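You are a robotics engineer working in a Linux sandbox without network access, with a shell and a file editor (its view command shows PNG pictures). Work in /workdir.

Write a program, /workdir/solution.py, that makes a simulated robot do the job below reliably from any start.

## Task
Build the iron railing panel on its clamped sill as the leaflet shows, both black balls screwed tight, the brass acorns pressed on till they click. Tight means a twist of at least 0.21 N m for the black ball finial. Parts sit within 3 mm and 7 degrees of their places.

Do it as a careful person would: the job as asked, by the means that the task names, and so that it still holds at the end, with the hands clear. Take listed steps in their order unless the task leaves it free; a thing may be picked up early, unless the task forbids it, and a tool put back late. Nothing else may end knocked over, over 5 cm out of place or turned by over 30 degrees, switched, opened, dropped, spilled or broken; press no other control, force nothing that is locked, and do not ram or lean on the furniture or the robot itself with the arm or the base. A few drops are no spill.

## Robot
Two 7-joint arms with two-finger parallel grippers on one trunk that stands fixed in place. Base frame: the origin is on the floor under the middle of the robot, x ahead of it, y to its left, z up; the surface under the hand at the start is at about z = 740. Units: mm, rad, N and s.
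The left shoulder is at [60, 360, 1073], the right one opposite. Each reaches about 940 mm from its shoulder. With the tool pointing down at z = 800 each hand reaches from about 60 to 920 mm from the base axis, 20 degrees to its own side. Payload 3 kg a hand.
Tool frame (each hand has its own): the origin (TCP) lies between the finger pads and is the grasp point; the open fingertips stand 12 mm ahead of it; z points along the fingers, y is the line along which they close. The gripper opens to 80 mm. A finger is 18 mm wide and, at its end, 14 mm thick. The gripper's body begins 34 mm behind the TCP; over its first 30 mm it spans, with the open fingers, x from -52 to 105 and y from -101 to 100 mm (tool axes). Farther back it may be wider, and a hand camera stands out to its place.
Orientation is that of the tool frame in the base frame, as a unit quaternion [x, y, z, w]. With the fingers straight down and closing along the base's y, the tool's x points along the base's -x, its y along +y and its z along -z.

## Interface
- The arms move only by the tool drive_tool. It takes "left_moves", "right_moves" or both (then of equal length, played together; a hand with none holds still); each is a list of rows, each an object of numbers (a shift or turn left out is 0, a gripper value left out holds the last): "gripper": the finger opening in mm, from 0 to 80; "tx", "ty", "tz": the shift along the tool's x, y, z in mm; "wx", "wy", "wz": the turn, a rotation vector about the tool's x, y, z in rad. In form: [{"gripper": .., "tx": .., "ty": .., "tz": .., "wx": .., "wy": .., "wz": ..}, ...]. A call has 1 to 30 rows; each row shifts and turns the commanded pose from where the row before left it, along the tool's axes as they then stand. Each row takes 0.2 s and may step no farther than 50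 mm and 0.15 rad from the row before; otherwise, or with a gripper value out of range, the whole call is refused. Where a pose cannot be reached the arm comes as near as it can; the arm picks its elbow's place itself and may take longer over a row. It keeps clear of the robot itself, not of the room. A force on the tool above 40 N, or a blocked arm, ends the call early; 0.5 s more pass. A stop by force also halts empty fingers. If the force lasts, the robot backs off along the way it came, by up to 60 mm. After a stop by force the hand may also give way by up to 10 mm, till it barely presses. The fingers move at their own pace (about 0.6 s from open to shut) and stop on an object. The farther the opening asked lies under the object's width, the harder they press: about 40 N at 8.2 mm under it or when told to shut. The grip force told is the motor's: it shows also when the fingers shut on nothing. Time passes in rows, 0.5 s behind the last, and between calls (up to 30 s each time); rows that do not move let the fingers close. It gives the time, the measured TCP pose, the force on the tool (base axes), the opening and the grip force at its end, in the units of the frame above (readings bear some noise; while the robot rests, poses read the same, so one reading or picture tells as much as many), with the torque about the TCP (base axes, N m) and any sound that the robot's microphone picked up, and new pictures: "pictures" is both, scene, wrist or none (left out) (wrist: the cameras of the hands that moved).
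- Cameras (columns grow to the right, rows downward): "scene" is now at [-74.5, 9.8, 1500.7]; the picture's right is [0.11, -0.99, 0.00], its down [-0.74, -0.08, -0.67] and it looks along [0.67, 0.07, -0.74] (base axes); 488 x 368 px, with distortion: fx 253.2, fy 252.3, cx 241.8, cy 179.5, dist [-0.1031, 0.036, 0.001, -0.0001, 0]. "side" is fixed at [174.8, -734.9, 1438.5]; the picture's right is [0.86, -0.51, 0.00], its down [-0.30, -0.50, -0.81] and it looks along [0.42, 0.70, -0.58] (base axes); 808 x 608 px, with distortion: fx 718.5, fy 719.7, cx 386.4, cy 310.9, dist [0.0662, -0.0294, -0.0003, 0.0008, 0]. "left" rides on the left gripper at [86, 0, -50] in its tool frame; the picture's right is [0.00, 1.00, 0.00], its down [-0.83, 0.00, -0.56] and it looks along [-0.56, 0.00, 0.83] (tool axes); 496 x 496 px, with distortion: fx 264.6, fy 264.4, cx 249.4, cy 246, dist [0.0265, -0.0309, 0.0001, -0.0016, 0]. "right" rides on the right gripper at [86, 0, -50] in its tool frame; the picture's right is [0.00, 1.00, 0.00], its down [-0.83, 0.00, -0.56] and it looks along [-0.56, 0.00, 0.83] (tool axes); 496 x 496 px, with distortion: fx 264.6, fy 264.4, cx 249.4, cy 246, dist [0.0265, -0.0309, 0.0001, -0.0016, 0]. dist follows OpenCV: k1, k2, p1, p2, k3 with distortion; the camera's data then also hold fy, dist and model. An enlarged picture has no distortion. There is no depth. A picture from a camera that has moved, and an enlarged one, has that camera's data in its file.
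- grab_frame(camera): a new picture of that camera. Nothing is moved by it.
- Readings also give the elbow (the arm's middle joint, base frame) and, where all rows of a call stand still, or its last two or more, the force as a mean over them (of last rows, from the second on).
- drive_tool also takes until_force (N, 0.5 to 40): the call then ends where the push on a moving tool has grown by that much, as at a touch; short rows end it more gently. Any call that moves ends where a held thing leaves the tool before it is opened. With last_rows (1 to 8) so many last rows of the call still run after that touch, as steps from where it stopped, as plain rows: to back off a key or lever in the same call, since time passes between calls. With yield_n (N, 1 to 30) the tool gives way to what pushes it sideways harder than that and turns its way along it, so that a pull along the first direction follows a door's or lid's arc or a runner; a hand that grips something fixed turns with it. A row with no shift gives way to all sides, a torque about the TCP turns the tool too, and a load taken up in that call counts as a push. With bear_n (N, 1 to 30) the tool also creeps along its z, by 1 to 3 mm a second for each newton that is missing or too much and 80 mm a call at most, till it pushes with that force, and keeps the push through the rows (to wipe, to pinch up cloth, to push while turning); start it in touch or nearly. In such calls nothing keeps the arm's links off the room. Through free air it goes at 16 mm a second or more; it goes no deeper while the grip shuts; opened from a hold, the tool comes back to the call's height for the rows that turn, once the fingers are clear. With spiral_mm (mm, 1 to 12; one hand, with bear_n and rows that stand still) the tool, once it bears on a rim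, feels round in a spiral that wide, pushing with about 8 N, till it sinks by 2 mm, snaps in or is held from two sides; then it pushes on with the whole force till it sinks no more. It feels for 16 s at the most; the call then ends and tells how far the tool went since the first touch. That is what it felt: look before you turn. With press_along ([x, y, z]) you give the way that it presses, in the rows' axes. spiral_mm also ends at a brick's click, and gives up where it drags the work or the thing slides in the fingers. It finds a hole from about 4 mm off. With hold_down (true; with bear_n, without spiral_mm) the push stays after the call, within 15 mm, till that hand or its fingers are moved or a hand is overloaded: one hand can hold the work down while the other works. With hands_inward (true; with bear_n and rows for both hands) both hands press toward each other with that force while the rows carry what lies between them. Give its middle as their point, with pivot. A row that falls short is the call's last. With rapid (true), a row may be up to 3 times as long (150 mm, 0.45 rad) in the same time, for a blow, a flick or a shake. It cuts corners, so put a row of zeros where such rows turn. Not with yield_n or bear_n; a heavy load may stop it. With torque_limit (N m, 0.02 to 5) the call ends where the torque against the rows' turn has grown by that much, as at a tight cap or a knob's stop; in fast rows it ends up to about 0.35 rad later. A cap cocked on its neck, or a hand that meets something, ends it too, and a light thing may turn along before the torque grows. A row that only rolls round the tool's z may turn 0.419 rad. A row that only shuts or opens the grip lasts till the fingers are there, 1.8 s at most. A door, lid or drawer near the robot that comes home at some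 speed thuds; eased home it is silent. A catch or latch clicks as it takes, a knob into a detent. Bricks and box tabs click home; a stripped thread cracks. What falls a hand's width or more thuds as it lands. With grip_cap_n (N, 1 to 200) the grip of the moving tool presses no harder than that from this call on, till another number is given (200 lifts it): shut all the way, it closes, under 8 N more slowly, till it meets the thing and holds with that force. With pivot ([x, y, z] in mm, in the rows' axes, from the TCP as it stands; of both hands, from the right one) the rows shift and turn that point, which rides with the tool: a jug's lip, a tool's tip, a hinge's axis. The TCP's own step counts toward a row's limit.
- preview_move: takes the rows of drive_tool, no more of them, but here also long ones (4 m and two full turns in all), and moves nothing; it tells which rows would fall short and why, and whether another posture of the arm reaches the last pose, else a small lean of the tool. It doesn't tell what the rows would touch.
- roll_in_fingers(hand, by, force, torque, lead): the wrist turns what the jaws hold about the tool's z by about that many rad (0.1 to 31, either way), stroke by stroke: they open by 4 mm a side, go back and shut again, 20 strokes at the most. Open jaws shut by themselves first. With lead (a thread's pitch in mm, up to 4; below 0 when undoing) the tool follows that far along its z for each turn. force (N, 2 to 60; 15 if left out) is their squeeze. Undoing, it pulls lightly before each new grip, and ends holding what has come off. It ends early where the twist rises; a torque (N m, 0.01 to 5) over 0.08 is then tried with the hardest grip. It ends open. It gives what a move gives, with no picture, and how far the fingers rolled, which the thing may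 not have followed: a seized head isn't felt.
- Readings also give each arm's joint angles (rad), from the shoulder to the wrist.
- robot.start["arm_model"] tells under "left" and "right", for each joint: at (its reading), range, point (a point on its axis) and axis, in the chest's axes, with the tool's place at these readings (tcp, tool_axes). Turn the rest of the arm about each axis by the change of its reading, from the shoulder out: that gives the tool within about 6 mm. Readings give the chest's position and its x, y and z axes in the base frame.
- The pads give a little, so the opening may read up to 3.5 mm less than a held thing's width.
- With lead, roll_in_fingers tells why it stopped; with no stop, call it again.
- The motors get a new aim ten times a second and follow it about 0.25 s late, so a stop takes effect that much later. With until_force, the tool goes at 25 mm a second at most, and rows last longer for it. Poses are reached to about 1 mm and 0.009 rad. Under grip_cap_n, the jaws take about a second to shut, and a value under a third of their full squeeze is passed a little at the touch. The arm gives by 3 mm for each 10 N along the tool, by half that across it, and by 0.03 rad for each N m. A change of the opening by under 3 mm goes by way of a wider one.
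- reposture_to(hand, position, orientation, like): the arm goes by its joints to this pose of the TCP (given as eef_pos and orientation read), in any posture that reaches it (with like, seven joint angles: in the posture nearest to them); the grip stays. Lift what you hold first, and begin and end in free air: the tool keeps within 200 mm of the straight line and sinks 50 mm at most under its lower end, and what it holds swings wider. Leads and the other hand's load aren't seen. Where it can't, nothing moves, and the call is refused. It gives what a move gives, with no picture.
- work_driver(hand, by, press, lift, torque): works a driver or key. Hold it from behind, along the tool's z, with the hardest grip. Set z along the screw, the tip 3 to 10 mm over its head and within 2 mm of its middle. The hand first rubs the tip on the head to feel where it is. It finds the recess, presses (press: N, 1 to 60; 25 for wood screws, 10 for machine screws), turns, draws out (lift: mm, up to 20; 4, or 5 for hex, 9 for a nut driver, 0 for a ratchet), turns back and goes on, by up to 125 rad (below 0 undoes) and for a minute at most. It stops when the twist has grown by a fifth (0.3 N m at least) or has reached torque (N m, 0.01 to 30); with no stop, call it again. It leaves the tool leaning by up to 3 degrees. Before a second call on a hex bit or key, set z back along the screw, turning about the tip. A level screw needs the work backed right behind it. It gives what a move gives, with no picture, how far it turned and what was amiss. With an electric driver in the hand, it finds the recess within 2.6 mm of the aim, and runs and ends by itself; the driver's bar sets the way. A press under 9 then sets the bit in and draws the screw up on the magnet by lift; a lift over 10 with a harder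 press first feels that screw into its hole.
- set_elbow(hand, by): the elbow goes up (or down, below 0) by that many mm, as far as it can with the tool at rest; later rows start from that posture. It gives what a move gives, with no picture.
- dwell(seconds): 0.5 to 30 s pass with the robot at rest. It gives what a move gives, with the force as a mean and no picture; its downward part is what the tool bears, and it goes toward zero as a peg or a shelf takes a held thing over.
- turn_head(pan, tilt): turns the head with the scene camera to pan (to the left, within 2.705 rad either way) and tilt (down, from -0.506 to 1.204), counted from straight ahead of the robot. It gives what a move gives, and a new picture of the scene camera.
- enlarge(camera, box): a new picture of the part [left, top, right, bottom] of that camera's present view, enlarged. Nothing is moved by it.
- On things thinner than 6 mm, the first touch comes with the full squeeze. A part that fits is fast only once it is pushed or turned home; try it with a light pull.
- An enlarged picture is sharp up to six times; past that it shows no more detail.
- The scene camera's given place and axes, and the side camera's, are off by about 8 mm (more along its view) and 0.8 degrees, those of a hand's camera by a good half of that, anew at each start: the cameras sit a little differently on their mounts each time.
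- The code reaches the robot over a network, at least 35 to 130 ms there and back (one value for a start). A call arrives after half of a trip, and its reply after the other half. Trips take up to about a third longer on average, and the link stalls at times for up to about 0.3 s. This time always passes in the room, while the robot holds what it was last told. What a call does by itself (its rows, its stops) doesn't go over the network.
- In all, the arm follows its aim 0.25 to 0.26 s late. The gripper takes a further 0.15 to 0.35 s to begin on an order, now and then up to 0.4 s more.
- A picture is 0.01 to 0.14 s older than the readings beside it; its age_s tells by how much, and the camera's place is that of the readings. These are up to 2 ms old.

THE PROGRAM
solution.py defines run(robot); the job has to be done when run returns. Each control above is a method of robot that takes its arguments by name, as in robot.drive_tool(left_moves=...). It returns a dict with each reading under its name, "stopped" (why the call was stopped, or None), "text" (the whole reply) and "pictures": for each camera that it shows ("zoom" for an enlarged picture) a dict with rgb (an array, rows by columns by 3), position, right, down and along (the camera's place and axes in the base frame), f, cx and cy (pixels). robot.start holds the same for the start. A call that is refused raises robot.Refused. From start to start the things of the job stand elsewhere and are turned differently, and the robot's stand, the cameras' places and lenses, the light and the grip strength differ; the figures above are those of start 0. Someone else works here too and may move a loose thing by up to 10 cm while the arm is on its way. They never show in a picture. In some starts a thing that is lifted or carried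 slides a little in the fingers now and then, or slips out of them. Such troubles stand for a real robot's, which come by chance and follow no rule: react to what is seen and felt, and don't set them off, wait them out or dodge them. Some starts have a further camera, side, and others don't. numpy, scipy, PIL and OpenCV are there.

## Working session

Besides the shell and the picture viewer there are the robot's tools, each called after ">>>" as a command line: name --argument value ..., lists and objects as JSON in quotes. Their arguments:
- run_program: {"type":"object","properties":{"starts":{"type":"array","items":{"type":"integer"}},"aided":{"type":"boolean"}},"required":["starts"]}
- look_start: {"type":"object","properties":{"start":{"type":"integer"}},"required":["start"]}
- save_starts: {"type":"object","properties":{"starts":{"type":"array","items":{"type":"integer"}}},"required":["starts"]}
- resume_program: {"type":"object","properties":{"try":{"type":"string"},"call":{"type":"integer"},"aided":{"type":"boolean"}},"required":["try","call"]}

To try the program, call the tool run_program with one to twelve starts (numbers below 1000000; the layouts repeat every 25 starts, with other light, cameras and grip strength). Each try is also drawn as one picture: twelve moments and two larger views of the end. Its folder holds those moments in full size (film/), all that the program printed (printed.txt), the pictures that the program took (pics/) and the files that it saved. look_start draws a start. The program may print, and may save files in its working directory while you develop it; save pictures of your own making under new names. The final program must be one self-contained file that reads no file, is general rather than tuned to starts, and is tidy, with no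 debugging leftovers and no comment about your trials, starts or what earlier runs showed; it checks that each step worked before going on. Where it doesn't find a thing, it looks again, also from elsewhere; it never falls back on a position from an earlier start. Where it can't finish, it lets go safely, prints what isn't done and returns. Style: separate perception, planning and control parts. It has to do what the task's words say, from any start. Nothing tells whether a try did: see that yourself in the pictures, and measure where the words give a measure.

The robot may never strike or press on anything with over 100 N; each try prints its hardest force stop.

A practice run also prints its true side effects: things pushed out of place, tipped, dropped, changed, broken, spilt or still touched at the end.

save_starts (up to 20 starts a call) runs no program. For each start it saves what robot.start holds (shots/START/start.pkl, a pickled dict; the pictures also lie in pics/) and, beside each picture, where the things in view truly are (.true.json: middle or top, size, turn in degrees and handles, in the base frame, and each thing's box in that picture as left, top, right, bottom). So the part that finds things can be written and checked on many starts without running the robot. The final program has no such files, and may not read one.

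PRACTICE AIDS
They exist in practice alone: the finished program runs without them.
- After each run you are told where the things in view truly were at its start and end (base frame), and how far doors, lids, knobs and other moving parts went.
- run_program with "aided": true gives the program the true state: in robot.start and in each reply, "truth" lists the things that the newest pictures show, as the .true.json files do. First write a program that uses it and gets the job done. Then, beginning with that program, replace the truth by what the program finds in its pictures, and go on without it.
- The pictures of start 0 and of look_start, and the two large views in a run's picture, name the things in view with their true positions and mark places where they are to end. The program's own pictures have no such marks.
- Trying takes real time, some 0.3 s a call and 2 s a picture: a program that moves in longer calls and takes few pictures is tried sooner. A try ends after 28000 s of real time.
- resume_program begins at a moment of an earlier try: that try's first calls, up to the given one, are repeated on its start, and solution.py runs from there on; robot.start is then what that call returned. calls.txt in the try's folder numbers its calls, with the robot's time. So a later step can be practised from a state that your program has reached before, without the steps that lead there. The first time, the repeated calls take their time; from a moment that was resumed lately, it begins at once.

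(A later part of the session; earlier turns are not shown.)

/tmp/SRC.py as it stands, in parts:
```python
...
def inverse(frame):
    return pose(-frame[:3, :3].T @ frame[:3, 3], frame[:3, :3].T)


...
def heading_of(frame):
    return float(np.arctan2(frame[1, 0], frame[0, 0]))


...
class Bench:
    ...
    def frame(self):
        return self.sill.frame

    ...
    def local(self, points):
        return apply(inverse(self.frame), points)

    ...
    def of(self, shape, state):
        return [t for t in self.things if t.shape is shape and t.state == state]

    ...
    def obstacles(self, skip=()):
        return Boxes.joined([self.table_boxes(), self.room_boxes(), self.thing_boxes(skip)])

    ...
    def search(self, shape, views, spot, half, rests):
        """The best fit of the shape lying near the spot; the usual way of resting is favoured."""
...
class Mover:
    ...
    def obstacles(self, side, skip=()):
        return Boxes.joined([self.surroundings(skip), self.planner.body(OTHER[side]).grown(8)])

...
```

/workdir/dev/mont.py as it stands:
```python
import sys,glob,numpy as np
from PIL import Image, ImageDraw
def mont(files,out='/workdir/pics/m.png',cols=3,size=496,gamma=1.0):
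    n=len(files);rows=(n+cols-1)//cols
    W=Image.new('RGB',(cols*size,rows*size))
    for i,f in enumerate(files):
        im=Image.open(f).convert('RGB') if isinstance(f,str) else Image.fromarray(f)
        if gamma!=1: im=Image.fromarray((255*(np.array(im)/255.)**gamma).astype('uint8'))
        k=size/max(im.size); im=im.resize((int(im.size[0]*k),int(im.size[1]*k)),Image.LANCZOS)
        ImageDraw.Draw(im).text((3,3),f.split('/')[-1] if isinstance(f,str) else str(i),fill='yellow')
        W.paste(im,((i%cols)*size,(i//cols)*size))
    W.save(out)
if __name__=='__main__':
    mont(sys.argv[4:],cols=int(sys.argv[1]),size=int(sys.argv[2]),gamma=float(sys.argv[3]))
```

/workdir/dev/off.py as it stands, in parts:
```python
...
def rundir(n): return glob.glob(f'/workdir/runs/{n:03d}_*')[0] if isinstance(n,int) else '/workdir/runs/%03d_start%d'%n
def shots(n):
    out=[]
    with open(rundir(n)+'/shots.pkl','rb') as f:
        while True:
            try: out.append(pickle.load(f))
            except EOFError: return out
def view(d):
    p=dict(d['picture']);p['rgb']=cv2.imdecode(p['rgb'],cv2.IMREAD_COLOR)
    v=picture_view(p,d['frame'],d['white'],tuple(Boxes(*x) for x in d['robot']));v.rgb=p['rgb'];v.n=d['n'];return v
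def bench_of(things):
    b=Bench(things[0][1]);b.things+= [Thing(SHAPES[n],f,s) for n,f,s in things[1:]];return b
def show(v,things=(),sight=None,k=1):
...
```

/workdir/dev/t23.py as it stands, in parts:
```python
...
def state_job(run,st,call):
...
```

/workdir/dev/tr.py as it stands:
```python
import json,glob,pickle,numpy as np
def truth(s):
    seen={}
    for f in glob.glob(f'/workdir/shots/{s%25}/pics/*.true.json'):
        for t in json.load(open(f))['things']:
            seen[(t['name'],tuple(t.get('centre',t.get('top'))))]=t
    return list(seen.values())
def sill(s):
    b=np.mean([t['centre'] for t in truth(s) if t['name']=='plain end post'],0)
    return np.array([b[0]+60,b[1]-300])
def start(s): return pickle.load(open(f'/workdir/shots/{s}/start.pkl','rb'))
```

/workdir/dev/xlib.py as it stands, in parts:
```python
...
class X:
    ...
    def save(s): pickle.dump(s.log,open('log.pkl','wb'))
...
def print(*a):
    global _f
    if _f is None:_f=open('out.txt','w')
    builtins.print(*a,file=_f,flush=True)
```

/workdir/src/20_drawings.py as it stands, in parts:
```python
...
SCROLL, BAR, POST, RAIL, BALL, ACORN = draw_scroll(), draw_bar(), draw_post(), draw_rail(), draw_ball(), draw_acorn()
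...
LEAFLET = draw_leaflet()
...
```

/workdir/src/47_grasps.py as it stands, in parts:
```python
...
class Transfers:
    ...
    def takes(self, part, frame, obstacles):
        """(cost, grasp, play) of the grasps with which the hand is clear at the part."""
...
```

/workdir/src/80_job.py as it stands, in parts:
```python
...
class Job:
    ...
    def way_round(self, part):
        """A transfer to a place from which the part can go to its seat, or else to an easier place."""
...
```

```bash
cd /workdir; cat src/60_eyes*; cat dev/off.py
```

```text
OVERVIEW_SPOTS = ((-70, -390), (130, -390), (130, -60), (-70, -30), (-70, 60), (130, 60), (130, 400), (-70, 400))


def in_place(shape, frame, place):
    """Whether a part posed so sits in the place."""
    offset = frame[:3, 3] - place[:3, 3]
    lean = np.linalg.norm(np.cross(frame[:3, 2], place[:3, 2]))
    return (np.linalg.norm(offset[:2]) < (3.5 if shape in FINIALS else 2.5) and abs(offset[2]) < 2.5
            and lean < (0.02 if shape is RAIL else 0.1))


class Eyes:
    """Aims the cameras and turns their pictures into views."""

    def __init__(self, rig, mover):
        self.rig, self.mover, self.arms = rig, mover, rig.arms
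        self.lenses = {name: picture_view(picture, np.eye(4)) for name, picture in rig.robot.start["pictures"].items()}
        self.mounts = {side: np.eye(4) for side in SIDES}
        self.offsets = {side: [] for side in SIDES}
        self.whites = {}
        self.level = 740.0

    def offset(self, side):
        """By how much the places told with a hand's pictures lie off its readings."""
        return np.mean(self.offsets[side], axis=0) if self.offsets[side] else np.zeros(3)

    def camera(self, side, tool=None):
        return (self.arms[side].tool if tool is None else tool) @ CAMERA_MOUNT @ self.mounts[side]

    def robot_boxes(self, side=None):
        """The robot's boxes and the dark ones among them, as a camera of this hand is to mask them."""
        solid, dark = [], [Boxes.spanning([ROBOT_PLATE])]
        for name, arm in self.arms.items():
            pads = [(-9.5, 9.5, s * (arm.gap / 2 - 1), s * (arm.gap / 2 + 9), -6.5, 12.8) for s in (-1, 1)]
            if name == side:
                solid.append(Boxes.joined([finger_boxes(arm.gap), Boxes.spanning([(-24, 24, -104, 104, -100, -33)])])
                             .placed(arm.tool))
            else:
                solid.append(self.mover.planner.body(name, with_load=False))
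                pads += [(-53, -20, -18, 18, -83, -44), (70, 110, -15, 15, -80, -43), (20, 80, -8, 8, -98, -62)]
            dark.append(Boxes.spanning(pads).placed(arm.tool))
        return Boxes.joined(solid), Boxes.joined(dark)

    def view_of(self, name, picture, frame):
        view = picture_view(picture, frame, robot=self.robot_boxes(name))
        grid = np.stack(np.meshgrid(np.arange(4, view.width, 8), np.arange(4, view.height, 8)), axis=-1).reshape(-1, 2)
        rays = view.rays(grid)
        points = view.eye + rays * ((view.eye[2] - self.level) / np.maximum(-rays[:, 2], 1e-3))[:, None]
        bench = self.mover.bench
        if bench is None:
            bare = (np.abs(points[:, :2] - (550, 0)) < (200, 450)).all(axis=1)
        else:
            things = Boxes.joined([bench.thing_boxes().grown(8), view.robot[0]])
            bare = (bench.inside(points) > 10) & (ray_hits(view.eye, rays, things) > 1e5)
        white = table_colour(view.image[grid[bare, 1], grid[bare, 0]])
        if white is not None:
            self.whites.setdefault(name, []).append(white)
        if name not in self.whites:
            raise Trouble(f"the {name} camera does not show the table")
        view.image /= np.median(self.whites[name], axis=0).astype(np.float32)
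        return view

    def scene(self, pan=None, tilt=None):
        reply = (self.rig.call("grab_frame", camera="scene") if pan is None
                 else self.rig.call("turn_head", pan=pan, tilt=tilt))
        picture = reply["pictures"]["scene"]
        return self.view_of("scene", picture, picture_frame(picture))

    def take(self, side, point=None, half=None):
        """A view by this hand's camera, enlarged to `half` mm round the point."""
        arm = self.arms[side]
        for each in self.arms.values():
            each.settle()
        lens = self.lenses[side]
        lens.frame = self.camera(side)
        size = lens.width if point is None else int(np.clip(2 * half * lens.scale(point), 90, lens.width))
        if size > 0.85 * lens.width:
            reply = self.rig.call("grab_frame", camera=side)
        else:
            left, top = np.clip(lens.project(point) - size / 2, 0, (lens.width - size, lens.height - size)).astype(int)
            reply = self.rig.call("enlarge", camera=side, box=[int(left), int(top), int(left + size), int(top + size)])
        picture = next(iter(reply["pictures"].values()))
        told = picture_frame(picture)
        self.offsets[side].append((told @ inverse(CAMERA_MOUNT))[:3, 3] - arm.tool[:3, 3])
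        given = shifted(told, -self.offset(side))
        arm.seen_at = given @ inverse(CAMERA_MOUNT)
        view = self.view_of(side, picture, given @ self.mounts[side])
        view.told = told
        return view

    def viewpoint(self, point, distance, heading, lean):
        """The tool pose whose camera looks at the point, leaning from straight down toward the heading."""
        axes = rotation(EZ * heading) @ rotation(EY * (CAMERA_TILT - lean)) @ tool_down(0)
        return pose(point - axes @ (CAMERA_MOUNT[:3, 3] + distance * CAMERA_MOUNT[:3, 2]), axes)


class Lookout:
    """Takes the hands' cameras to where they can find and measure the parts."""

    def __init__(self, mover, eyes):
        self.mover, self.eyes, self.arms = mover, eyes, mover.arms

    @property
    def bench(self):
        return self.mover.bench

    def free_sides(self, point):
        """The empty hands, the nearer one first."""
        return sorted((side for side, arm in self.arms.items() if arm.part is None),
                      key=lambda side: np.linalg.norm(point - self.arms[side].limb.chain.points[1]))

    def look(self, point, half, options, obstacles, sides=None, gently=False):
        """A view of the point from the best of the options, as a list that is empty if no hand gets there.

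        `gently` leaves the other arm where it is."""
        for side in sides or self.free_sides(point):
            self.arms[side].open_wide()
            plan = self.mover.planner.choose(side, options, obstacles)
            if plan is not None and (self.mover.travel(side, plan, 100) if gently else self.mover.try_go(side, plan)):
                return [self.eyes.take(side, point, half)]
        return []

    def overview(self, point, sides=None, lean=0.1):
        """A wide view down on this point, as a list of one or none."""
        options = [(abs(tip) * 3 + abs(heading) + (distance - 380) / 60,
                    [self.eyes.viewpoint(point, distance, heading, lean + tip)], None)
                   for tip in (0, 0.2, 0.4, -0.2) for heading in (0, 0.6, -0.6) for distance in (380, 440)]
        return self.look(point, 270, options, self.mover.surroundings(), sides)

    def clearness(self, eye, thing, screens, backdrops):
        """How much of the thing an eye would see, and against a ground of another colour."""
        way = thing.points[::max(1, len(thing.shape.points) // 24)] - eye
        if thing.shape in UPRIGHTS:
            way = apply(thing.frame, [(0, 0, z) for z in range(-20, 150, 10)]) - eye
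        length = np.linalg.norm(way, axis=1)
        rays = way / length[:, None]
        ground = eye + rays * ((eye[2] - self.bench.level) / np.maximum(-rays[:, 2], 1e-3))[:, None]
        clean = (ray_hits(eye, rays, backdrops) > 1e5) & (self.bench.inside(ground) > 0)
        return float(np.mean((ray_hits(eye, rays, screens) > length - 6) * (0.3 + 0.7 * clean)))

    def close_up(self, thing, earlier=(), beside=None):
        """A close view of the thing from another direction than the earlier views, as a list of one or none.

        With `beside`, the boxes that the other arm needs for its work, that arm is not disturbed."""
        point, reach = thing.middle, thing.shape.reach
        others = self.bench.present([thing])
        backdrops = Boxes.joined(t.boxes() for t in others if t.shape.colour == thing.shape.colour)
        screens = Boxes.joined([t.boxes() for t in others] + ([beside] if beside else []))
        obstacles = Boxes.joined([self.mover.surroundings()] + ([beside.grown(8)] if beside else []))
        nearest = max(150.0, 1.45 * reach)
        options = []
        for heading, lean in itertools.product(np.arange(-6, 6) * np.pi / 6, (0.9, 1.1, 0.6) if beside else (0.35, 0.65)):
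            for farther in (0, 50, 120):
                tool = self.eyes.viewpoint(point, nearest + farther, heading, lean)
                eye = apply(tool, CAMERA_MOUNT[:3, 3])
                alike = max((np.cos(angle_between(point - eye, point - view.eye)) ** 2 for view in earlier), default=0)
                options.append((5 * (1 - self.clearness(eye, thing, screens, backdrops)) + 3 * alike ** 2
                                + farther / 100 + 0.15 * abs(heading), [tool], None))
        return self.look(point, reach + 22, options, obstacles, gently=bool(beside))

    def inspect(self, part):
        """Measures a part from close by; it counts as missing if it is not there."""
        views, fit = [], Fit(part.frame, 0.0, 0.0)
        for count in range(3):
            views += self.close_up(part, views)
            if count:
                fit = self.bench.polish(part, views)
                if fit.good(0.7 if part.shape is ACORN else 0.8, 0.3) and (part.shape is not RAIL or count > 1):
                    break
        log('inspect', part.shape.name, [v.n for v in views], '%.2f %.2f' % (fit.seen, fit.match), self.bench.local(apply(fit.frame, part.shape.middle)), apart(fit.frame, part.frame))
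        part.state = "missing"
        if not fit.good(0.72):
            again = self.bench.search(part.shape, views, part.middle, 30, part.shape.rests)
            log('  again %.2f %.2f' % (again.seen, again.match), self.bench.local(apply(again.frame, part.shape.middle)))
            fit = again if again.match > fit.match + 0.03 else fit
        if fit.good(0.55):
            part.frame, part.views, part.state = fit.frame, views, "loose"
        else:
            self.bench.mistakes.append((part.shape, part.middle))
        return part.state == "loose"

    def still_there(self, part, side):
        """Checks by one more picture that the part lies as it was measured, and refines its pose."""
        view = self.eyes.take(side, part.middle, part.shape.reach + 22)
        fit = fit_outline(part.shape, part.frame, self.bench.sights_of(part, [view]),
                          freedom_of((3, 3, 0), (0, 0, 0 if part.shape in (BAR, POST, ACORN) else 0.05)), 3.0)
        distance = np.linalg.norm(apply(fit.frame, part.shape.middle) - part.middle)
        log('still there', part.shape.name, view.n, '%.2f %.2f' % (fit.seen, fit.match), '%.1f' % distance)
        if fit.seen > 0.15 and (fit.match < 0.45 or distance > 3):
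            return False
        part.frame = self.bench.rested(part.shape, self.bench.refine(part, part.views + [view], 2.0, 0.05).frame)
        return True

    def seated(self, part, side=None):
        """Whether the part stands in the pose that it was left in; a hand that is over it looks first."""
        views = []
        if side is not None:
            self.arms[side].open_wide()
            views.append(self.eyes.take(side, part.middle, part.shape.reach + 22))
        freedom = without_spin(freedom_of(3.0, 0.04), part.shape, part.frame)
        for _ in range(3):
            views += self.close_up(part, views)
            fit = fit_outline(part.shape, part.frame, self.bench.sights_of(part, views), freedom, 4.0)
            log('seated?', part.shape.name, [v.n for v in views], '%.2f %.2f' % (fit.seen, fit.match), fit.frame[:3, 3] - part.frame[:3, 3], 'lean %.3f' % angle_between(fit.frame[:3, 2], part.frame[:3, 2]))
            if len(views) > 1 and fit.good(0.5) and in_place(part.shape, fit.frame, part.frame):
                return True
        return False

    def turn_of(self, post):
        """By how much a post of the panel stands turned in its hole, or None if that cannot be seen.

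        It is seen from both sides of a face's normal, where the width of its outline tells most."""
        point, views = apply(post.frame, (0, 0, 90)), []
        for askew in (-0.36, 0.36):
            options = [(abs(lean - 0.9) + distance / 100 + 2 * behind, [self.eyes.viewpoint(
                point, distance, heading_of(self.bench.frame) + np.pi * behind + askew, lean)], None)
                for lean in (0.9, 0.7, 0.55) for distance in (160, 210, 270) for behind in (0, 1)]
            views += self.look(point, 50, options, self.mover.surroundings())
        fit = fit_outline(POST, post.frame, self.bench.sights_of(post, views), freedom_of(1.5, (0.01, 0.01, 0.25)), 3.0)
        log('post turn', [v.n for v in views], '%.2f %.2f' % (fit.seen, fit.match), np.degrees(turn_vector(fit.frame[:3, :3] @ post.frame[:3, :3].T)))
        if len(views) < 2 or not fit.good(0.7):
            return None
        return float(np.clip(turn_vector(fit.frame[:3, :3] @ post.frame[:3, :3].T)[2], -TENON_PLAY, TENON_PLAY))

    def doubted(self, parts):
        """Those of the panel's parts that wide views of it do not show in their places."""
        views = [view for aside in (-70, 70) for view in self.overview(self.bench.point(0, aside, 90), lean=0.6)]
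        fits = [self.bench.refine(part, views, 1.5, 0.02) for part in parts]
        log('review', [v.n for v in views], [(p.shape.name, '%.2f %.2f' % (f.seen, f.match)) for p, f in zip(parts, fits)])
        return [part for part, fit in zip(parts, fits) if not (fit.good(0.5) and in_place(part.shape, fit.frame, part.frame))]

    def take_stock(self, views):
        """Notes which loose parts these views no longer show in their places, and looks for all that miss."""
        for part in [thing for thing in self.bench.things if thing.state == "loose"]:
            fit = judge(part.shape, part.frame, self.bench.sights_of(part, views))
            if fit.seen > 0.2 and fit.match < 0.45:
                log('gone', part.shape.name, self.bench.local(part.middle), fit.seen, fit.match)
                part.state = "missing"
        self.bench.locate(views)

    def survey(self, near=None):
        """Looks for the missing parts, first round a point and then over the whole table."""
        spots = [self.bench.point(x, y) for x, y in OVERVIEW_SPOTS]
        views = []
        if near is not None:
            x, y, _ = self.bench.local(near)
            for ahead, aside in ((-30, -70), (70, 70)):
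                views += self.overview(self.bench.point(np.clip(x + ahead, -110, 200), np.clip(y + aside, -450, 450)))
            self.take_stock(views)
        if near is None or any(thing.state == "missing" for thing in self.bench.things):
            for spot in spots:
                views += self.overview(spot)
            self.take_stock(views)

    def measure_held(self, arm, beside):
        """Measures how the part sits in the fingers, with this hand's camera and the other one."""
        part = arm.part
        part.frame = arm.tool @ inverse(arm.grasp.hold)
        views = [self.eyes.take(arm.side, part.middle, part.shape.reach + 18)]
        tool = arm.seen_at
        views += self.close_up(part, views, beside)
        arm.check(None)
        sights = self.bench.sights_of(part, views)
        start = tool @ inverse(arm.grasp.hold)
        freedom = without_spin(freedom_of((4, 1, 4), (0.04, 0.12, 0.04), tool[:3, :3]), part.shape, start)
        fit = fit_outline(part.shape, start, sights, freedom, 4.0)
        for slide, swivel in itertools.product((0, 8, 16), (0.15, -0.15, 0.35, -0.35, 0, 0.6, -0.6, 0.9, -0.9)):
            if not fit.good(0.65 if part.shape is ACORN else 0.75):
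                moved = shifted(turned_about(start, tool[:3, 3], swivel * tool[:3, 1]), -EZ * slide)
                fit = max(fit, fit_outline(part.shape, moved, sights, freedom, 6.0), key=lambda each: each.match)
        if part.shape in FINIALS:
            unturned = fit_outline(part.shape, start, sights, freedom_of((4, 1, 4), 0.0, tool[:3, :3]), 4.0)
            log('  unturned %.2f' % unturned.match)
            fit = unturned if unturned.match > fit.match - 0.1 else fit
        log('held', part.shape.name, [v.n for v in views], '%.2f %.2f' % (fit.seen, fit.match), 'slide', tool[:3, :3].T @ (apply(fit.frame, arm.grasp.hold[:3, 3]) - tool[:3, 3]), 'turn', tool[:3, :3].T @ turn_vector(fit.frame[:3, :3] @ start[:3, :3].T) * 1000)
        if fit.good(0.5):
            arm.grasp.hold = inverse(fit.frame) @ tool
        return fit.good(0.5)
import glob,pickle,sys,time,types
sys.path.insert(0,'/workdir/dev')
exec(compile('\n\n'.join(open(f).read() for f in sorted(glob.glob('/workdir/src/[0-9]*.py'))),'SRC','exec'),globals())
open('/tmp/SRC.py','w').write('\n\n'.join(open(f).read() for f in sorted(glob.glob('/workdir/src/[0-9]*.py'))))
import tr
from mont import mont
from PIL import Image
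np.set_printoptions(precision=2,suppress=True,linewidth=170)
log=print
SHAPES={s.name:s for s in (SCROLL,BAR,POST,RAIL,BALL,ACORN,LEAFLET,RACK,BLOCK,BATTEN,SILL)}
def rundir(n): return glob.glob(f'/workdir/runs/{n:03d}_*')[0] if isinstance(n,int) else '/workdir/runs/%03d_start%d'%n
def shots(n):
    out=[]
    with open(rundir(n)+'/shots.pkl','rb') as f:
        while True:
            try: out.append(pickle.load(f))
            except EOFError: return out
def view(d):
    p=dict(d['picture']);p['rgb']=cv2.imdecode(p['rgb'],cv2.IMREAD_COLOR)
    v=picture_view(p,d['frame'],d['white'],tuple(Boxes(*x) for x in d['robot']));v.rgb=p['rgb'];v.n=d['n'];return v
def bench_of(things):
    b=Bench(things[0][1]);b.things+= [Thing(SHAPES[n],f,s) for n,f,s in things[1:]];return b
def show(v,things=(),sight=None,k=1):
    im=(np.clip(v.image*(.72,.62,.48),0,1)**.75*255).astype('uint8')
    if sight is not None: im[~sight.open]=(im[~sight.open]*.5+(0,0,90)).astype('uint8')
    im=cv2.resize(im,None,fx=k,fy=k,interpolation=cv2.INTER_CUBIC)
    for t in things:
        p,_=outline(v,t.shape,t.frame)
        if len(p):
            for u in (v.project(apply(t.frame,p))+.5)*k-.5:
                if 0<=u[0]<im.shape[1]-1 and 0<=u[1]<im.shape[0]-1: im[int(round(u[1])),int(round(u[0]))]=(0,255,0)
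    return im
```

```bash
cd /workdir/runs; for s in 34 38 46; do echo "=== $s"; grep -E "^(transfer|TROUBLE|inspect|set down|gone)" 021_start$s/out.txt | cut -c1-170 | awk '!/TROUBLE no scroll/ || !seen++' | head -34; done
```

```text
=== 34
inspect scroll [17, 18] 1.00 0.86 [47.92  6.27 11.95] (0.16674987375406344, 0.009205448264362613)
transfer scroll [47.92  6.27 11.95] -> table [ 185.5  -400.      7.75] right width 16 cost 3.22 leans 0.13 0.00
TROUBLE the scroll has slipped in the right hand 73 
inspect scroll [22, 23] 1.00 0.88 [47.    6.54 12.13] (0.9264469406879052, 0.01780115676216632)
transfer scroll [47.    6.54 12.13] -> table [ 231.22 -412.25    7.75] right width 16 cost 3.17 leans 0.13 0.00
set down scroll [ 231.22 -412.25    7.75] short 0.5
inspect scroll [25, 26] 1.00 0.88 [ 209.94 -398.95    7.75] (1.0358170111857667, 0.0007413718639098066)
inspect scroll [27, 28, 29] 0.83 0.80 [ -34.78 -169.37   16.08] (0.4803457388210527, 0.005806371451363214)
inspect scroll [30, 31, 32] 0.46 0.76 [   6.7  -252.01   25.29] (0.30797163246300835, 0.00586739673756885)
transfer scroll [   6.7  -252.01   25.29] -> seat [ 0.  37.5 28.8] right width 52 cost 2.79 leans 0.56 0.52
inspect scroll [38, 39, 40] 0.99 0.75 [-199.67 -208.25    7.75] (0.1901463882960052, 0.006235662978871869)
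transfer scroll [-199.67 -208.25    7.75] -> seat [  0.  -37.5  28.8] left width 52 cost 4.20 leans 0.26 1.31
transfer scroll [ 209.94 -398.95    7.75] -> seat [ 0.  37.5 28.8] right width 52 cost 3.41 leans 0.52 1.05
TROUBLE no scroll can be taken hold of 238 
inspect scroll [51, 52] 0.89 0.85 [ -34.86 -169.14   16.01] (0.25040359437820997, 0.006058484485940369)
inspect scroll [53, 54] 0.90 0.86 [ -35.07 -169.09   16.07] (0.22491553529750075, 0.0018140760859777037)
inspect scroll [55, 56] 0.89 0.86 [ -34.81 -169.17   16.04] (0.2702527121504482, 0.0017865037665145348)
inspect scroll [57, 58] 0.89 0.84 [ -34.86 -169.08   16.03] (0.10361590825708761, 0.002895651535212411)
inspect scroll [59, 60] 0.89 0.85 [ -34.92 -168.95   16.05] (0.14240611210335255, 0.0005670767059937638)
inspect scroll [61, 62] 0.89 0.86 [ -34.9  -169.19   16.05] (0.24664160630745757, 0.0032932040735094534)
inspect scroll [63, 64] 0.90 0.86 [ -34.99 -169.1    16.03] (0.12402643520716983, 0.0032349019324404587)
inspect scroll [65, 66] 0.89 0.82 [ -34.84 -169.13   16.  ] (0.15529774788721545, 0.0010989467905679195)
inspect scroll [67, 68] 0.89 0.81 [ -34.9  -169.18   15.95] (0.09688773233994671, 0.001346329766145008)
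inspect scroll [69, 70] 0.89 0.84 [ -34.94 -169.01   16.08] (0.22502992462685895, 0.004354218587469684)
=== 38
inspect scroll [17, 18, 19] 0.93 0.71 [ -56.34 -120.04    9.95] (0.20116142010632002, 0.0059716752735370976)
inspect scroll [20, 21] 0.83 0.95 [-75.28 -61.63  14.63] (0.6511721320303298, 0.01457035201082178)
transfer scroll [-75.28 -61.63  14.63] -> table [ 234.5 -350.    17.7] right width 21.85640646055102 cost 4.46 leans 0.12 0.27
set down scroll [ 234.5 -350.    17.7] short -5.2
inspect scroll [23, 24, 25] 1.00 0.78 [ 210.69 -348.39    7.75] (9.976426575374557, 0.4569229244608721)
transfer scroll [ -56.34 -120.04    9.95] -> table [ 210.5  -475.      7.75] right width 16 cost 3.32 leans 0.15 0.00
set down scroll [ 210.5  -475.      7.75] short 0.5
inspect scroll [27, 28] 1.00 0.84 [ 234.88 -475.46    7.75] (0.1980534376827841, 0.012389962574471468)
inspect scroll [29, 30, 31] 1.00 0.81 [ 51.54 -94.75  10.14] (0.2912151772104565, 0.012859541532572953)
inspect scroll [32, 33] 1.00 0.83 [-172.36 -357.4     7.75] (0.16758517719913757, 0.00303962404594587)
transfer scroll [-172.36 -357.4     7.75] -> seat [ 0.  37.5 28.8] right width 52 cost 4.54 leans 0.79 0.79
transfer scroll [ 210.69 -348.39    7.75] -> seat [  0.  -37.5  28.8] right width 52 cost 5.56 leans 0.00 1.57
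TROUBLE the scroll has slipped in the right hand 190 
inspect scroll [42, 43] 0.97 0.84 [ 139.23 -300.46    7.75] (0.42588465605569, 0.0012599510830850439)
transfer scroll [ 234.88 -475.46    7.75] -> seat [  0.  -37.5  28.8] right width 52 cost 7.05 leans 0.00 1.57
transfer scroll [ 139.23 -300.46    7.75] -> table [ 197.75 -371.22    7.75] right width 16 cost 1.20 leans 0.00 0.00
set down scroll [ 197.75 -371.22    7.75] short -0.1
inspect scroll [50, 51] 1.00 0.88 [ 209.91 -349.43    7.75] (0.5343555349378357, 0.003007924496974781)
transfer scroll [ 209.91 -349.43    7.75] -> seat [   0.  -112.5   28.8] right width 52 cost 8.09 leans 0.00 1.57
TROUBLE no scroll can be taken hold of 294 
inspect scroll [57, 58] 1.00 0.90 [ 50.99 -94.58  10.6 ] (0.8961251528742874, 0.007805925661096204)
inspect scroll [59, 60] 1.00 0.90 [ 51.1  -94.56  10.32] (0.3306361504556475, 0.0013661034487001888)
inspect scroll [61, 62] 1.00 0.91 [ 51.19 -94.37  10.23] (0.2461295428333061, 0.0028268012145549245)
inspect scroll [63, 64] 1.00 0.90 [ 51.27 -94.38  10.23] (0.08579474186639577, 0.0006409908795177771)
inspect scroll [65, 66] 1.00 0.91 [ 51.28 -94.43  10.27] (0.0853829653484806, 0.0011621013924385322)
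inspect scroll [67, 68] 1.00 0.90 [ 50.95 -94.57  10.36] (0.4098632419847043, 0.0029401879050800334)
inspect scroll [69, 70] 1.00 0.90 [ 51.2  -94.45  10.33] (0.29171567062236686, 0.0013970641742149174)
inspect scroll [71, 72] 1.00 0.91 [ 51.25 -94.23  10.22] (0.2759265075442292, 0.003279415436751954)
inspect scroll [73, 74] 1.00 0.91 [ 51.29 -94.57  10.25] (0.34634802407015614, 0.0010501923311629084)
=== 46
inspect scroll [17, 18, 19] 1.00 0.77 [-60.09 -96.27   9.47] (2.180303443383631, 0.047716391090915286)
transfer scroll [-60.09 -96.27   9.47] -> table [ 222.25 -446.22    7.75] right width 16 cost 3.57 leans 0.13 0.00
set down scroll [ 222.25 -446.22    7.75] short -0.0
inspect scroll [21, 22] 1.00 0.92 [ 209.79 -425.13    7.9 ] (0.6108237432441184, 0.01681897211405238)
inspect scroll [23, 24] 0.96 0.93 [  40.23 -159.43   14.42] (0.27040481928644217, 0.010145670039257594)
inspect scroll [25, 26] 1.00 0.92 [54.8  12.34 10.  ] (0.9036099096245234, 0.015151282379712857)
transfer scroll [54.8  12.34 10.  ] -> table [210.   225.5    7.75] left width 16 cost 2.74 leans 0.14 0.00
set down scroll [210.   225.5    7.75] short 0.3
inspect scroll [28, 29, 30] 1.00 0.78 [210.82 249.59   7.75] (0.8124892025993792, 0.004716052674131152)
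inspect scroll [31, 32] 1.00 0.90 [-143.16 -298.53    7.89] (0.8590634667340663, 0.03356480408104626)
transfer scroll [-143.16 -298.53    7.89] -> seat [  0.  -37.5  28.8] right width 52 cost 5.17 leans 0.80 0.79
transfer scroll [210.82 249.59   7.75] -> seat [  0.  112.5  28.8] left width 52 cost 4.10 leans 0.79 0.79
transfer scroll [ 209.79 -425.13    7.9 ] -> seat [  0.  112.5  28.8] right width 52 cost 5.12 leans 0.02 1.57
TROUBLE no scroll can be taken hold of 238 
inspect scroll [48, 49] 0.96 0.95 [  40.48 -159.58   14.5 ] (0.31400725488447556, 0.001976364199935758)
inspect scroll [50, 51] 0.91 0.94 [  40.28 -159.26   14.38] (0.4678960984624005, 0.006868179875201306)
inspect scroll [52, 53] 0.96 0.94 [  40.22 -159.35   14.49] (0.2734485216363184, 0.006070409445629704)
inspect scroll [54, 55] 0.96 0.94 [  40.25 -159.26   14.45] (0.11772513691816401, 0.0009933987011796759)
inspect scroll [56, 57] 0.95 0.94 [  40.33 -159.34   14.48] (0.12196710942327492, 0.0010314284713885144)
inspect scroll [58, 59] 0.95 0.95 [  40.24 -159.23   14.56] (0.19896597904926974, 0.0024848464817218024)
inspect scroll [60, 61] 0.96 0.93 [  40.29 -159.06   14.29] (0.47433959828663, 0.006985627561278148)
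inspect scroll [62, 63] 0.90 0.94 [  40.04 -159.08   14.4 ] (0.2630789041468115, 0.006591908611313582)
inspect scroll [64, 65] 0.95 0.94 [  40.43 -159.31   14.42] (0.45967132540669126, 0.008330932664656477)
inspect scroll [66, 67] 0.97 0.94 [  40.28 -159.16   14.37] (0.2267139083789838, 0.0015168490402544797)
```

```bash
cd /workdir/runs; grep -vE "^(seated|  perch)" 021_start35/out.txt | cut -c1-190 | tail -75 | head -60
```

```text
inspect bar [75, 76, 77] 0.90 0.77 [ 38.92 275.85  95.  ] (1.1772648651518636, 0.0)
transfer bar [ 38.92 275.85  95.  ] -> seat [  0.  -75.   28.8] left width 14 cost 0.49 leans 0.00 0.00
still there bar 78 0.93 0.98 0.7
grip bar left short -0.7 gap 13.9 of 14.0 [ 0.  -0.3 -0.3] lean 0.00
held bar [79, 80] 0.42 0.89 slide [0.21 0.58 0.88] turn [ 0.9  -4.47 -0.  ]
insert bar [  0.  -75.   28.8] short -0.7 [0.6 0.  1.2] lean 0.00
-- call 419 t 714.6 real 1034 cpu 109
inspect bar [83, 84] 0.95 0.87 [ 39.53 335.37  95.  ] (1.78173870138062, 0.0)
transfer bar [ 39.53 335.37  95.  ] -> seat [ 0.   0.  28.8] left width 14 cost 0.27 leans 0.00 0.00
still there bar 85 0.83 0.97 0.5
grip bar left short -0.0 gap 13.7 of 14.0 [-0.4 -0.2  0.3] lean 0.00
held bar [86, 87] 0.43 0.92 slide [ 0.15  0.54 -0.12] turn [2.01 2.43 0.01]
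insert bar [ 0.   0.  28.8] short 0.2 [-0.6  0.1 -1.9] lean 0.00
-- call 456 t 773.4 real 1094 cpu 112
inspect bar [90, 91] 0.99 0.85 [ 39.41 395.73  95.  ] (1.904658430764177, 0.0)
transfer bar [ 39.41 395.73  95.  ] -> seat [ 0.  75.  28.8] left width 14 cost 0.27 leans 0.00 0.00
still there bar 92 1.00 0.93 0.6
grip bar left short 0.4 gap 13.8 of 14.0 [0.5 0.8 0.3] lean 0.00
held bar [93, 94] 0.42 0.94 slide [-0.91  0.45  0.53] turn [ 4.2   5.86 -0.02]
insert bar [ 0.  75.  28.8] short -0.2 [-0.4 -0.1 -2.5] lean 0.01
-- call 492 t 828.3 real 1153 cpu 114
-- call 492 t 828.3 real 1153 cpu 114
inspect post [97, 98] 1.00 0.92 [-60.58 305.03  94.  ] (1.5601312861625034, 0.0)
transfer post [-60.58 305.03  94.  ] -> seat [   0.  -150.    28.8] left width 16 cost 0.65 leans 0.00 0.00
still there post 99 0.90 1.00 0.3
grip post left short -0.2 gap 15.7 of 16.0 [0.  0.  0.5] lean 0.00
held post [100, 101] 0.55 0.99 slide [-0.88  0.96  0.44] turn [ 9.46 13.23 -0.01]
insert post [  0.  150.   28.8] short 21.9 [ 0.4  0.  -2.6] lean 0.02
held post [102, 103] 0.56 0.98 slide [-0.59  0.13 -0.18] turn [ 2.01 -1.35 -0.04]
insert post [  0.  150.   28.8] short -0.1 [-2.8  0.2  3.5] lean 0.02
-- call 536 t 894.8 real 1236 cpu 117
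inspect post [106, 107] 1.00 0.87 [-60.74 364.92  94.  ] (1.8169568477118692, 0.0)
transfer post [-60.74 364.92  94.  ] -> seat [   0.  -150.    28.8] left width 16 cost 0.70 leans 0.00 0.00
still there post 108 1.00 1.00 0.5
grip post left short 1.0 gap 15.9 of 16.0 [-0.5  0.9  0.1] lean 0.00
held post [109, 110] 0.61 0.99 slide [1.21 0.71 0.35] turn [ 2.26 -4.21 -0.  ]
insert post [   0.  -150.    28.8] short -0.1 [0.2 0.7 1.6] lean 0.00
-- call 574 t 953.1 real 1303 cpu 119
review [113, 114] [('scroll', '0.49 0.99'), ('scroll', '0.59 0.99'), ('scroll', '0.56 0.99'), ('scroll', '0.47 0.97'), ('bar', '0.72 0.98'), ('bar', '0.51 0.99'), ('bar', '0.61 1.00'), ('pos
-- call 582 t 963.1 real 1314 cpu 120
-- call 582 t 963.1 real 1314 cpu 120
TROUBLE no rail can be taken hold of 582 
-- call 582 t 963.1 real 1315 cpu 122
inspect rail [115, 116, 117] 0.97 0.96 [  5.41 497.73  12.5 ] (0.15277256779061166, 0.00023763239408223352)
TROUBLE no rail can be taken hold of 595 
-- call 595 t 987.0 real 1336 cpu 124
inspect rail [118, 119, 120] 0.98 0.95 [  5.52 497.54  12.5 ] (0.21922713839405938, 0.00020843029193817877)
TROUBLE no rail can be taken hold of 609 
-- call 609 t 1010.7 real 1358 cpu 127
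inspect rail [121, 122, 123] 0.97 0.96 [  5.43 497.87  12.5 ] (0.33624168256947595, 0.00044387184772664944)
TROUBLE no rail can be taken hold of 623 
-- call 623 t 1034.5 real 1381 cpu 129
inspect rail [124, 125, 126] 0.98 0.95 [  5.45 497.7   12.5 ] (0.1614792334021218, 0.0006139747611396979)
TROUBLE no rail can be taken hold of 637 
-- call 637 t 1058.2 real 1401 cpu 132
inspect rail [127, 128, 129] 0.97 0.95 [  5.51 497.55  12.5 ] (0.16777144378685468, 0.00036555206638450445)
TROUBLE no rail can be taken hold of 651 
-- call 651 t 1082.4 real 1422 cpu 134
inspect rail [130, 131, 132] 0.98 0.95 [  5.51 497.78  12.5 ] (0.2320747500180754, 0.0003861464770749857)
TROUBLE no rail can be taken hold of 665 
```

```bash
cd /workdir/runs; grep -nE "^(transfer|TROUBLE|inspect rail|set down|gone|grip rail|still there rail|-- call)" 021_start35/out.txt | cut -c1-170 | grep -B1 -A1 -E "rail" | head -40; cat 021_start35/printed.txt | tail -50 | head -60
```

```text
31:-- call 94 t 161.6 real 304 cpu 42
32:inspect rail [23, 24, 25] 0.93 0.91 [-103.19   30.03   13.56] (1.9353622125352237, 0.4526432288446355)
33:transfer rail [-103.19   30.03   13.56] -> table [ 10.   500.    10.36] left width 25.65063509461097 cost 6.72 leans 0.30 0.27
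34:still there rail 26 0.04 0.89 0.6
35:grip rail left short -0.2 gap 25.2 of 25.7 [ 0.1  0.7 -1. ] lean 0.30
36:TROUBLE the rail has slipped in the left hand 112 
37:-- call 112 t 191.0 real 355 cpu 46
38:set down rail [ 10.   500.    10.36] short 32.9
39:-- call 119 t 210.9 real 399 cpu 47
40:inspect rail [27, 28, 29] 0.92 0.99 [  5.56 497.69  12.5 ] (5.443339372296878, 0.9710132555679852)
42:transfer ball [-46.73 103.62  19.  ] -> table [185. 225.   0.] left width 28 cost 2.29 leans 0.00 0.00
--
169:-- call 582 t 963.1 real 1314 cpu 120
170:TROUBLE no rail can be taken hold of 582 
171:-- call 582 t 963.1 real 1315 cpu 122
172:inspect rail [115, 116, 117] 0.97 0.96 [  5.41 497.73  12.5 ] (0.15277256779061166, 0.00023763239408223352)
173:TROUBLE no rail can be taken hold of 595 
174:-- call 595 t 987.0 real 1336 cpu 124
175:inspect rail [118, 119, 120] 0.98 0.95 [  5.52 497.54  12.5 ] (0.21922713839405938, 0.00020843029193817877)
176:TROUBLE no rail can be taken hold of 609 
177:-- call 609 t 1010.7 real 1358 cpu 127
178:inspect rail [121, 122, 123] 0.97 0.96 [  5.43 497.87  12.5 ] (0.33624168256947595, 0.00044387184772664944)
179:TROUBLE no rail can be taken hold of 623 
180:-- call 623 t 1034.5 real 1381 cpu 129
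181:inspect rail [124, 125, 126] 0.98 0.95 [  5.45 497.7   12.5 ] (0.1614792334021218, 0.0006139747611396979)
182:TROUBLE no rail can be taken hold of 637 
183:-- call 637 t 1058.2 real 1401 cpu 132
184:inspect rail [127, 128, 129] 0.97 0.95 [  5.51 497.55  12.5 ] (0.16777144378685468, 0.00036555206638450445)
185:TROUBLE no rail can be taken hold of 651 
186:-- call 651 t 1082.4 real 1422 cpu 134
187:inspect rail [130, 131, 132] 0.98 0.95 [  5.51 497.78  12.5 ] (0.2320747500180754, 0.0003861464770749857)
188:TROUBLE no rail can be taken hold of 665 
189:-- call 665 t 1106.3 real 1441 cpu 137
190:inspect rail [133, 134, 135] 0.98 0.97 [  5.51 497.65  12.5 ] (0.12961810128320875, 0.000526361664596112)
191:TROUBLE no rail can be taken hold of 679 
192:-- call 679 t 1130.2 real 1464 cpu 140
193:inspect rail [136, 137, 138] 0.98 0.96 [  5.51 497.85  12.5 ] (0.20126267275888735, 0.00011056169091971922)
194:TROUBLE no rail can be taken hold of 693 
195:-- call 693 t 1154.2 real 1485 cpu 142
196:inspect rail [139, 140, 141] 0.98 0.96 [  5.47 497.58  12.5 ] (0.2762639631822478, 0.00033244435287881096)
Setback: the rail has slipped in the left hand.
Setback: the scroll has slipped in the right hand.
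Setback: no rail can be taken hold of.
Setback: no rail can be taken hold of.
Setback: no rail can be taken hold of.
Setback: no rail can be taken hold of.
Setback: no rail can be taken hold of.
Setback: no rail can be taken hold of.
Setback: no rail can be taken hold of.
Setback: no rail can be taken hold of.
Setback: no rail can be taken hold of.
Setback: no rail can be taken hold of.
Setback: no rail can be taken hold of.
Not done: 1 x rail, 2 x ball, 3 x acorn not fitted.
```

```bash
cd /workdir/dev; cat mont.py; cat > t28.py <<'E'
from off import *
ims=[]
for st,n in ((34,52),(38,58),(46,49),(26,None),(27,None),(35,116)):
    S=shots((21,st))
    if n is None:
        import re
        l=[x for x in open(rundir((21,st))+'/out.txt') if x.startswith('inspect scroll')][-1]
        n=int(re.search(r'\[(\d+),',l).group(1))
    for k in (n-1,n) if st in(34,38,46) else (n,n+1):
        d=S[k];v=view(d);b=bench_of(d['things'])
        ims.append(cv2.resize(show(v,[t for t in b.things if t.state=='loose' and t.shape in (SCROLL,RAIL)]),(400,400)))
Image.fromarray(np.vstack([np.hstack(ims[i:i+4]) for i in range(0,12,4)])).save('/workdir/pics/m.png')
E
python3 t28.py
```

```text
import sys,glob,numpy as np
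from PIL import Image, ImageDraw
def mont(files,out='/workdir/pics/m.png',cols=3,size=496,gamma=1.0):
    n=len(files);rows=(n+cols-1)//cols
    W=Image.new('RGB',(cols*size,rows*size))
    for i,f in enumerate(files):
        im=Image.open(f).convert('RGB') if isinstance(f,str) else Image.fromarray(f)
        if gamma!=1: im=Image.fromarray((255*(np.array(im)/255.)**gamma).astype('uint8'))
        k=size/max(im.size); im=im.resize((int(im.size[0]*k),int(im.size[1]*k)),Image.LANCZOS)
        ImageDraw.Draw(im).text((3,3),f.split('/')[-1] if isinstance(f,str) else str(i),fill='yellow')
        W.paste(im,((i%cols)*size,(i//cols)*size))
    W.save(out)
if __name__=='__main__':
    mont(sys.argv[4:],cols=int(sys.argv[1]),size=int(sys.argv[2]),gamma=float(sys.argv[3]))
```

View /workdir/pics/m.png

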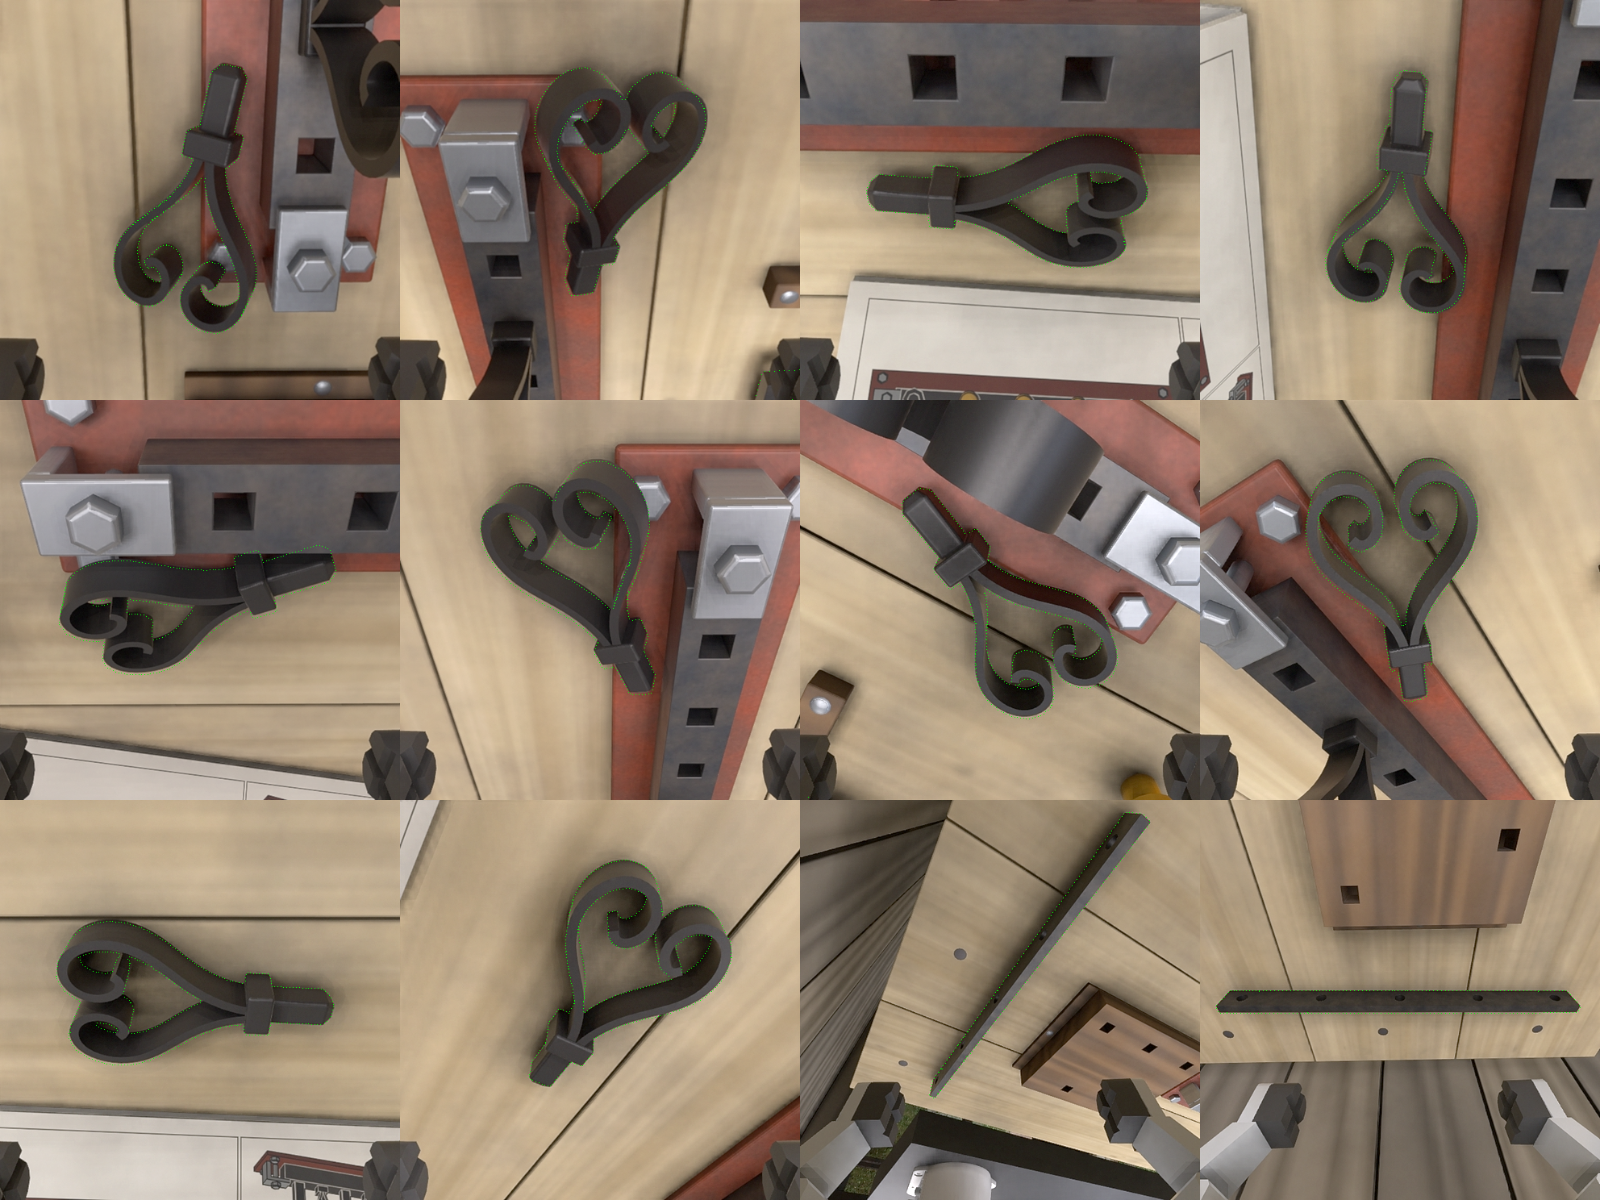

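```bash
cd /workdir/dev; cat > t29.py <<'E'
from t23 import *
import re
for st in (26,27,34,38,46):
    L=open(rundir((21,st))+'/out.txt').read()
    call=int(re.findall(r'TROUBLE no scroll can be taken hold of (\d+)',L)[1])
    job=state_job(21,st,call);b=job.bench;p=b.of(SCROLL,'loose')[0]
    lf=b.of(LEAFLET,'fixed')[0]
    print(st,call,'scroll',b.local(p.middle),'axis',b.frame[:3,:3].T@p.frame[:3,2],'normal',b.frame[:3,:3].T@p.frame[:3,0],'leaflet',b.local(lf.frame[:3,3]),heading_of(inverse(b.frame)@lf.frame))
    for name,skip in (('all',[]),('no leaflet',[lf]),('no sill',[b.sill]),('no scrolls',b.of(SCROLL,'fitted'))):
        T=job.transfers.takes(p,p.frame,b.obstacles([p]+skip))
        print('   ',name,len(T),sorted({round(t[1].width) for t in T}))
    t=time.time();print('  way',job.way_round(p) is not None,time.time()-t)
E
python3 t29.py; cd ../runs; grep -B6 -A4 "no place to lay" 021_start25/out.txt 021_start27/out.txt 021_start48/out.txt | cut -c1-200
```

```text
26 315 scroll [ -44.48 -150.02   12.46] axis [-0.39 -0.92 -0.07] normal [ 0.14  0.01 -0.99] leaflet [255.32  66.02   0.  ] 0.0766287306705784
    all 0 []
    no leaflet 0 []
    no sill 8 [16, 52]
    no scrolls 0 []
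  way False 0.9921176433563232
27 254 scroll [142.41 -56.21   7.75] axis [-0.05 -1.   -0.  ] normal [-0.  0. -1.] leaflet [318.08  20.23   0.  ] -0.06821064726349087
    all 0 []
    no leaflet 74 [16, 52]
    no sill 0 []
    no scrolls 0 []
  way False 0.7027060985565186
34 247 scroll [ -34.86 -169.14   16.01] axis [-0.21 -0.98 -0.02] normal [ 0.34 -0.06 -0.94] leaflet [310.04  37.8    0.  ] 0.016015519477700812
    all 0 []
    no leaflet 0 []
    no sill 7 [16]
    no scrolls 0 []
  way False 0.8822641372680664
38 304 scroll [ 50.99 -94.58  10.6 ] axis [0.05 1.   0.03] normal [-0.16  0.04 -0.99] leaflet [212.1   42.93   0.  ] -0.07735479109919137
    all 0 []
    no leaflet 19 [16]
    no sill 0 []
    no scrolls 0 []
  way False 0.8890767097473145
46 245 scroll [  40.48 -159.58   14.5 ] axis [ 0.38 -0.92 -0.04] normal [-0.24 -0.05 -0.97] leaflet [270.63 -92.84   0.  ] -0.2386015787543776
    all 0 []
    no leaflet 0 []
    no sill 39 [16, 22]
    no scrolls 0 []
  way False 0.880629301071167
021_start25/out.txt-  found? scroll [-114.58 -188.88    7.09] 1.00 0.95
021_start25/out.txt--- call 79 t 126.4 real 276 cpu 34
021_start25/out.txt-inspect ball [22, 23] 1.00 0.90 [122.81 147.65  19.  ] (0.5536163593468596, 0.013747763447757987)
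021_start25/out.txt-transfer ball [122.81 147.65  19.  ] -> table [160. 300.   0.] left width 28 cost 8.34 leans 0.00 0.00
021_start25/out.txt-still there ball 24 1.00 0.89 0.2
021_start25/out.txt-grip ball left short -0.5 gap 28.6 of 28.0 [-1.6  0.6 -0.1] lean 0.00
021_start25/out.txt:TROUBLE there is no place to lay the ball down 95 
021_start25/out.txt--- call 95 t 160.3 real 328 cpu 40
021_start25/out.txt-set down ball [160. 300.   0.] short -0.1
021_start25/out.txt--- call 101 t 186.0 real 369 cpu 43
021_start25/out.txt--- call 101 t 186.0 real 379 cpu 52
--
021_start27/out.txt-inspect scroll [21, 22] 1.00 0.89 [ 209.43 -375.3     7.75] (0.6628257746428567, 0.004839789006675284)
021_start27/out.txt--- call 92 t 145.7 real 260 cpu 28
021_start27/out.txt-inspect ball [23, 24] 1.00 0.92 [ 60.93 154.89  19.  ] (0.8616372584143707, 0.008796687408585531)
021_start27/out.txt-transfer ball [ 60.93 154.89  19.  ] -> table [160. 375.   0.] left width 28 cost 5.02 leans 0.00 0.00
021_start27/out.txt-still there ball 25 1.00 0.93 0.8
021_start27/out.txt-grip ball left short 0.0 gap 28.2 of 28.0 [0.6 0.5 0.4] lean 0.00
021_start27/out.txt:TROUBLE there is no place to lay the ball down 110 
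021_start27/out.txt--- call 110 t 177.7 real 314 cpu 35
021_start27/out.txt-set down ball [160. 375.   0.] short 0.0
021_start27/out.txt--- call 116 t 192.1 real 342 cpu 38
021_start27/out.txt--- call 116 t 192.1 real 351 cpu 46
--
021_start48/out.txt-inspect rail [21, 22, 23] 0.98 0.81 [-139.16    0.16   16.  ] (0.8528761196642692, 0.0024451998851705292)
021_start48/out.txt--- call 94 t 147.6 real 274 cpu 28
021_start48/out.txt-inspect ball [24, 25] 1.00 0.82 [92.44 55.31 19.  ] (0.5302029655467062, 0.013612809880009425)
021_start48/out.txt-transfer ball [92.44 55.31 19.  ] -> table [160. 375.   0.] left width 28 cost 3.70 leans 0.00 0.00
021_start48/out.txt-still there ball 26 1.00 0.92 0.6
021_start48/out.txt-grip ball left short -0.1 gap 28.5 of 28.0 [0.3 0.5 0.1] lean 0.00
021_start48/out.txt:TROUBLE there is no place to lay the ball down 112 
021_start48/out.txt--- call 112 t 181.4 real 321 cpu 35
021_start48/out.txt-set down ball [160. 375.   0.] short -0.3
021_start48/out.txt--- call 118 t 206.3 real 362 cpu 37
021_start48/out.txt--- call 118 t 206.3 real 369 cpu 44
```

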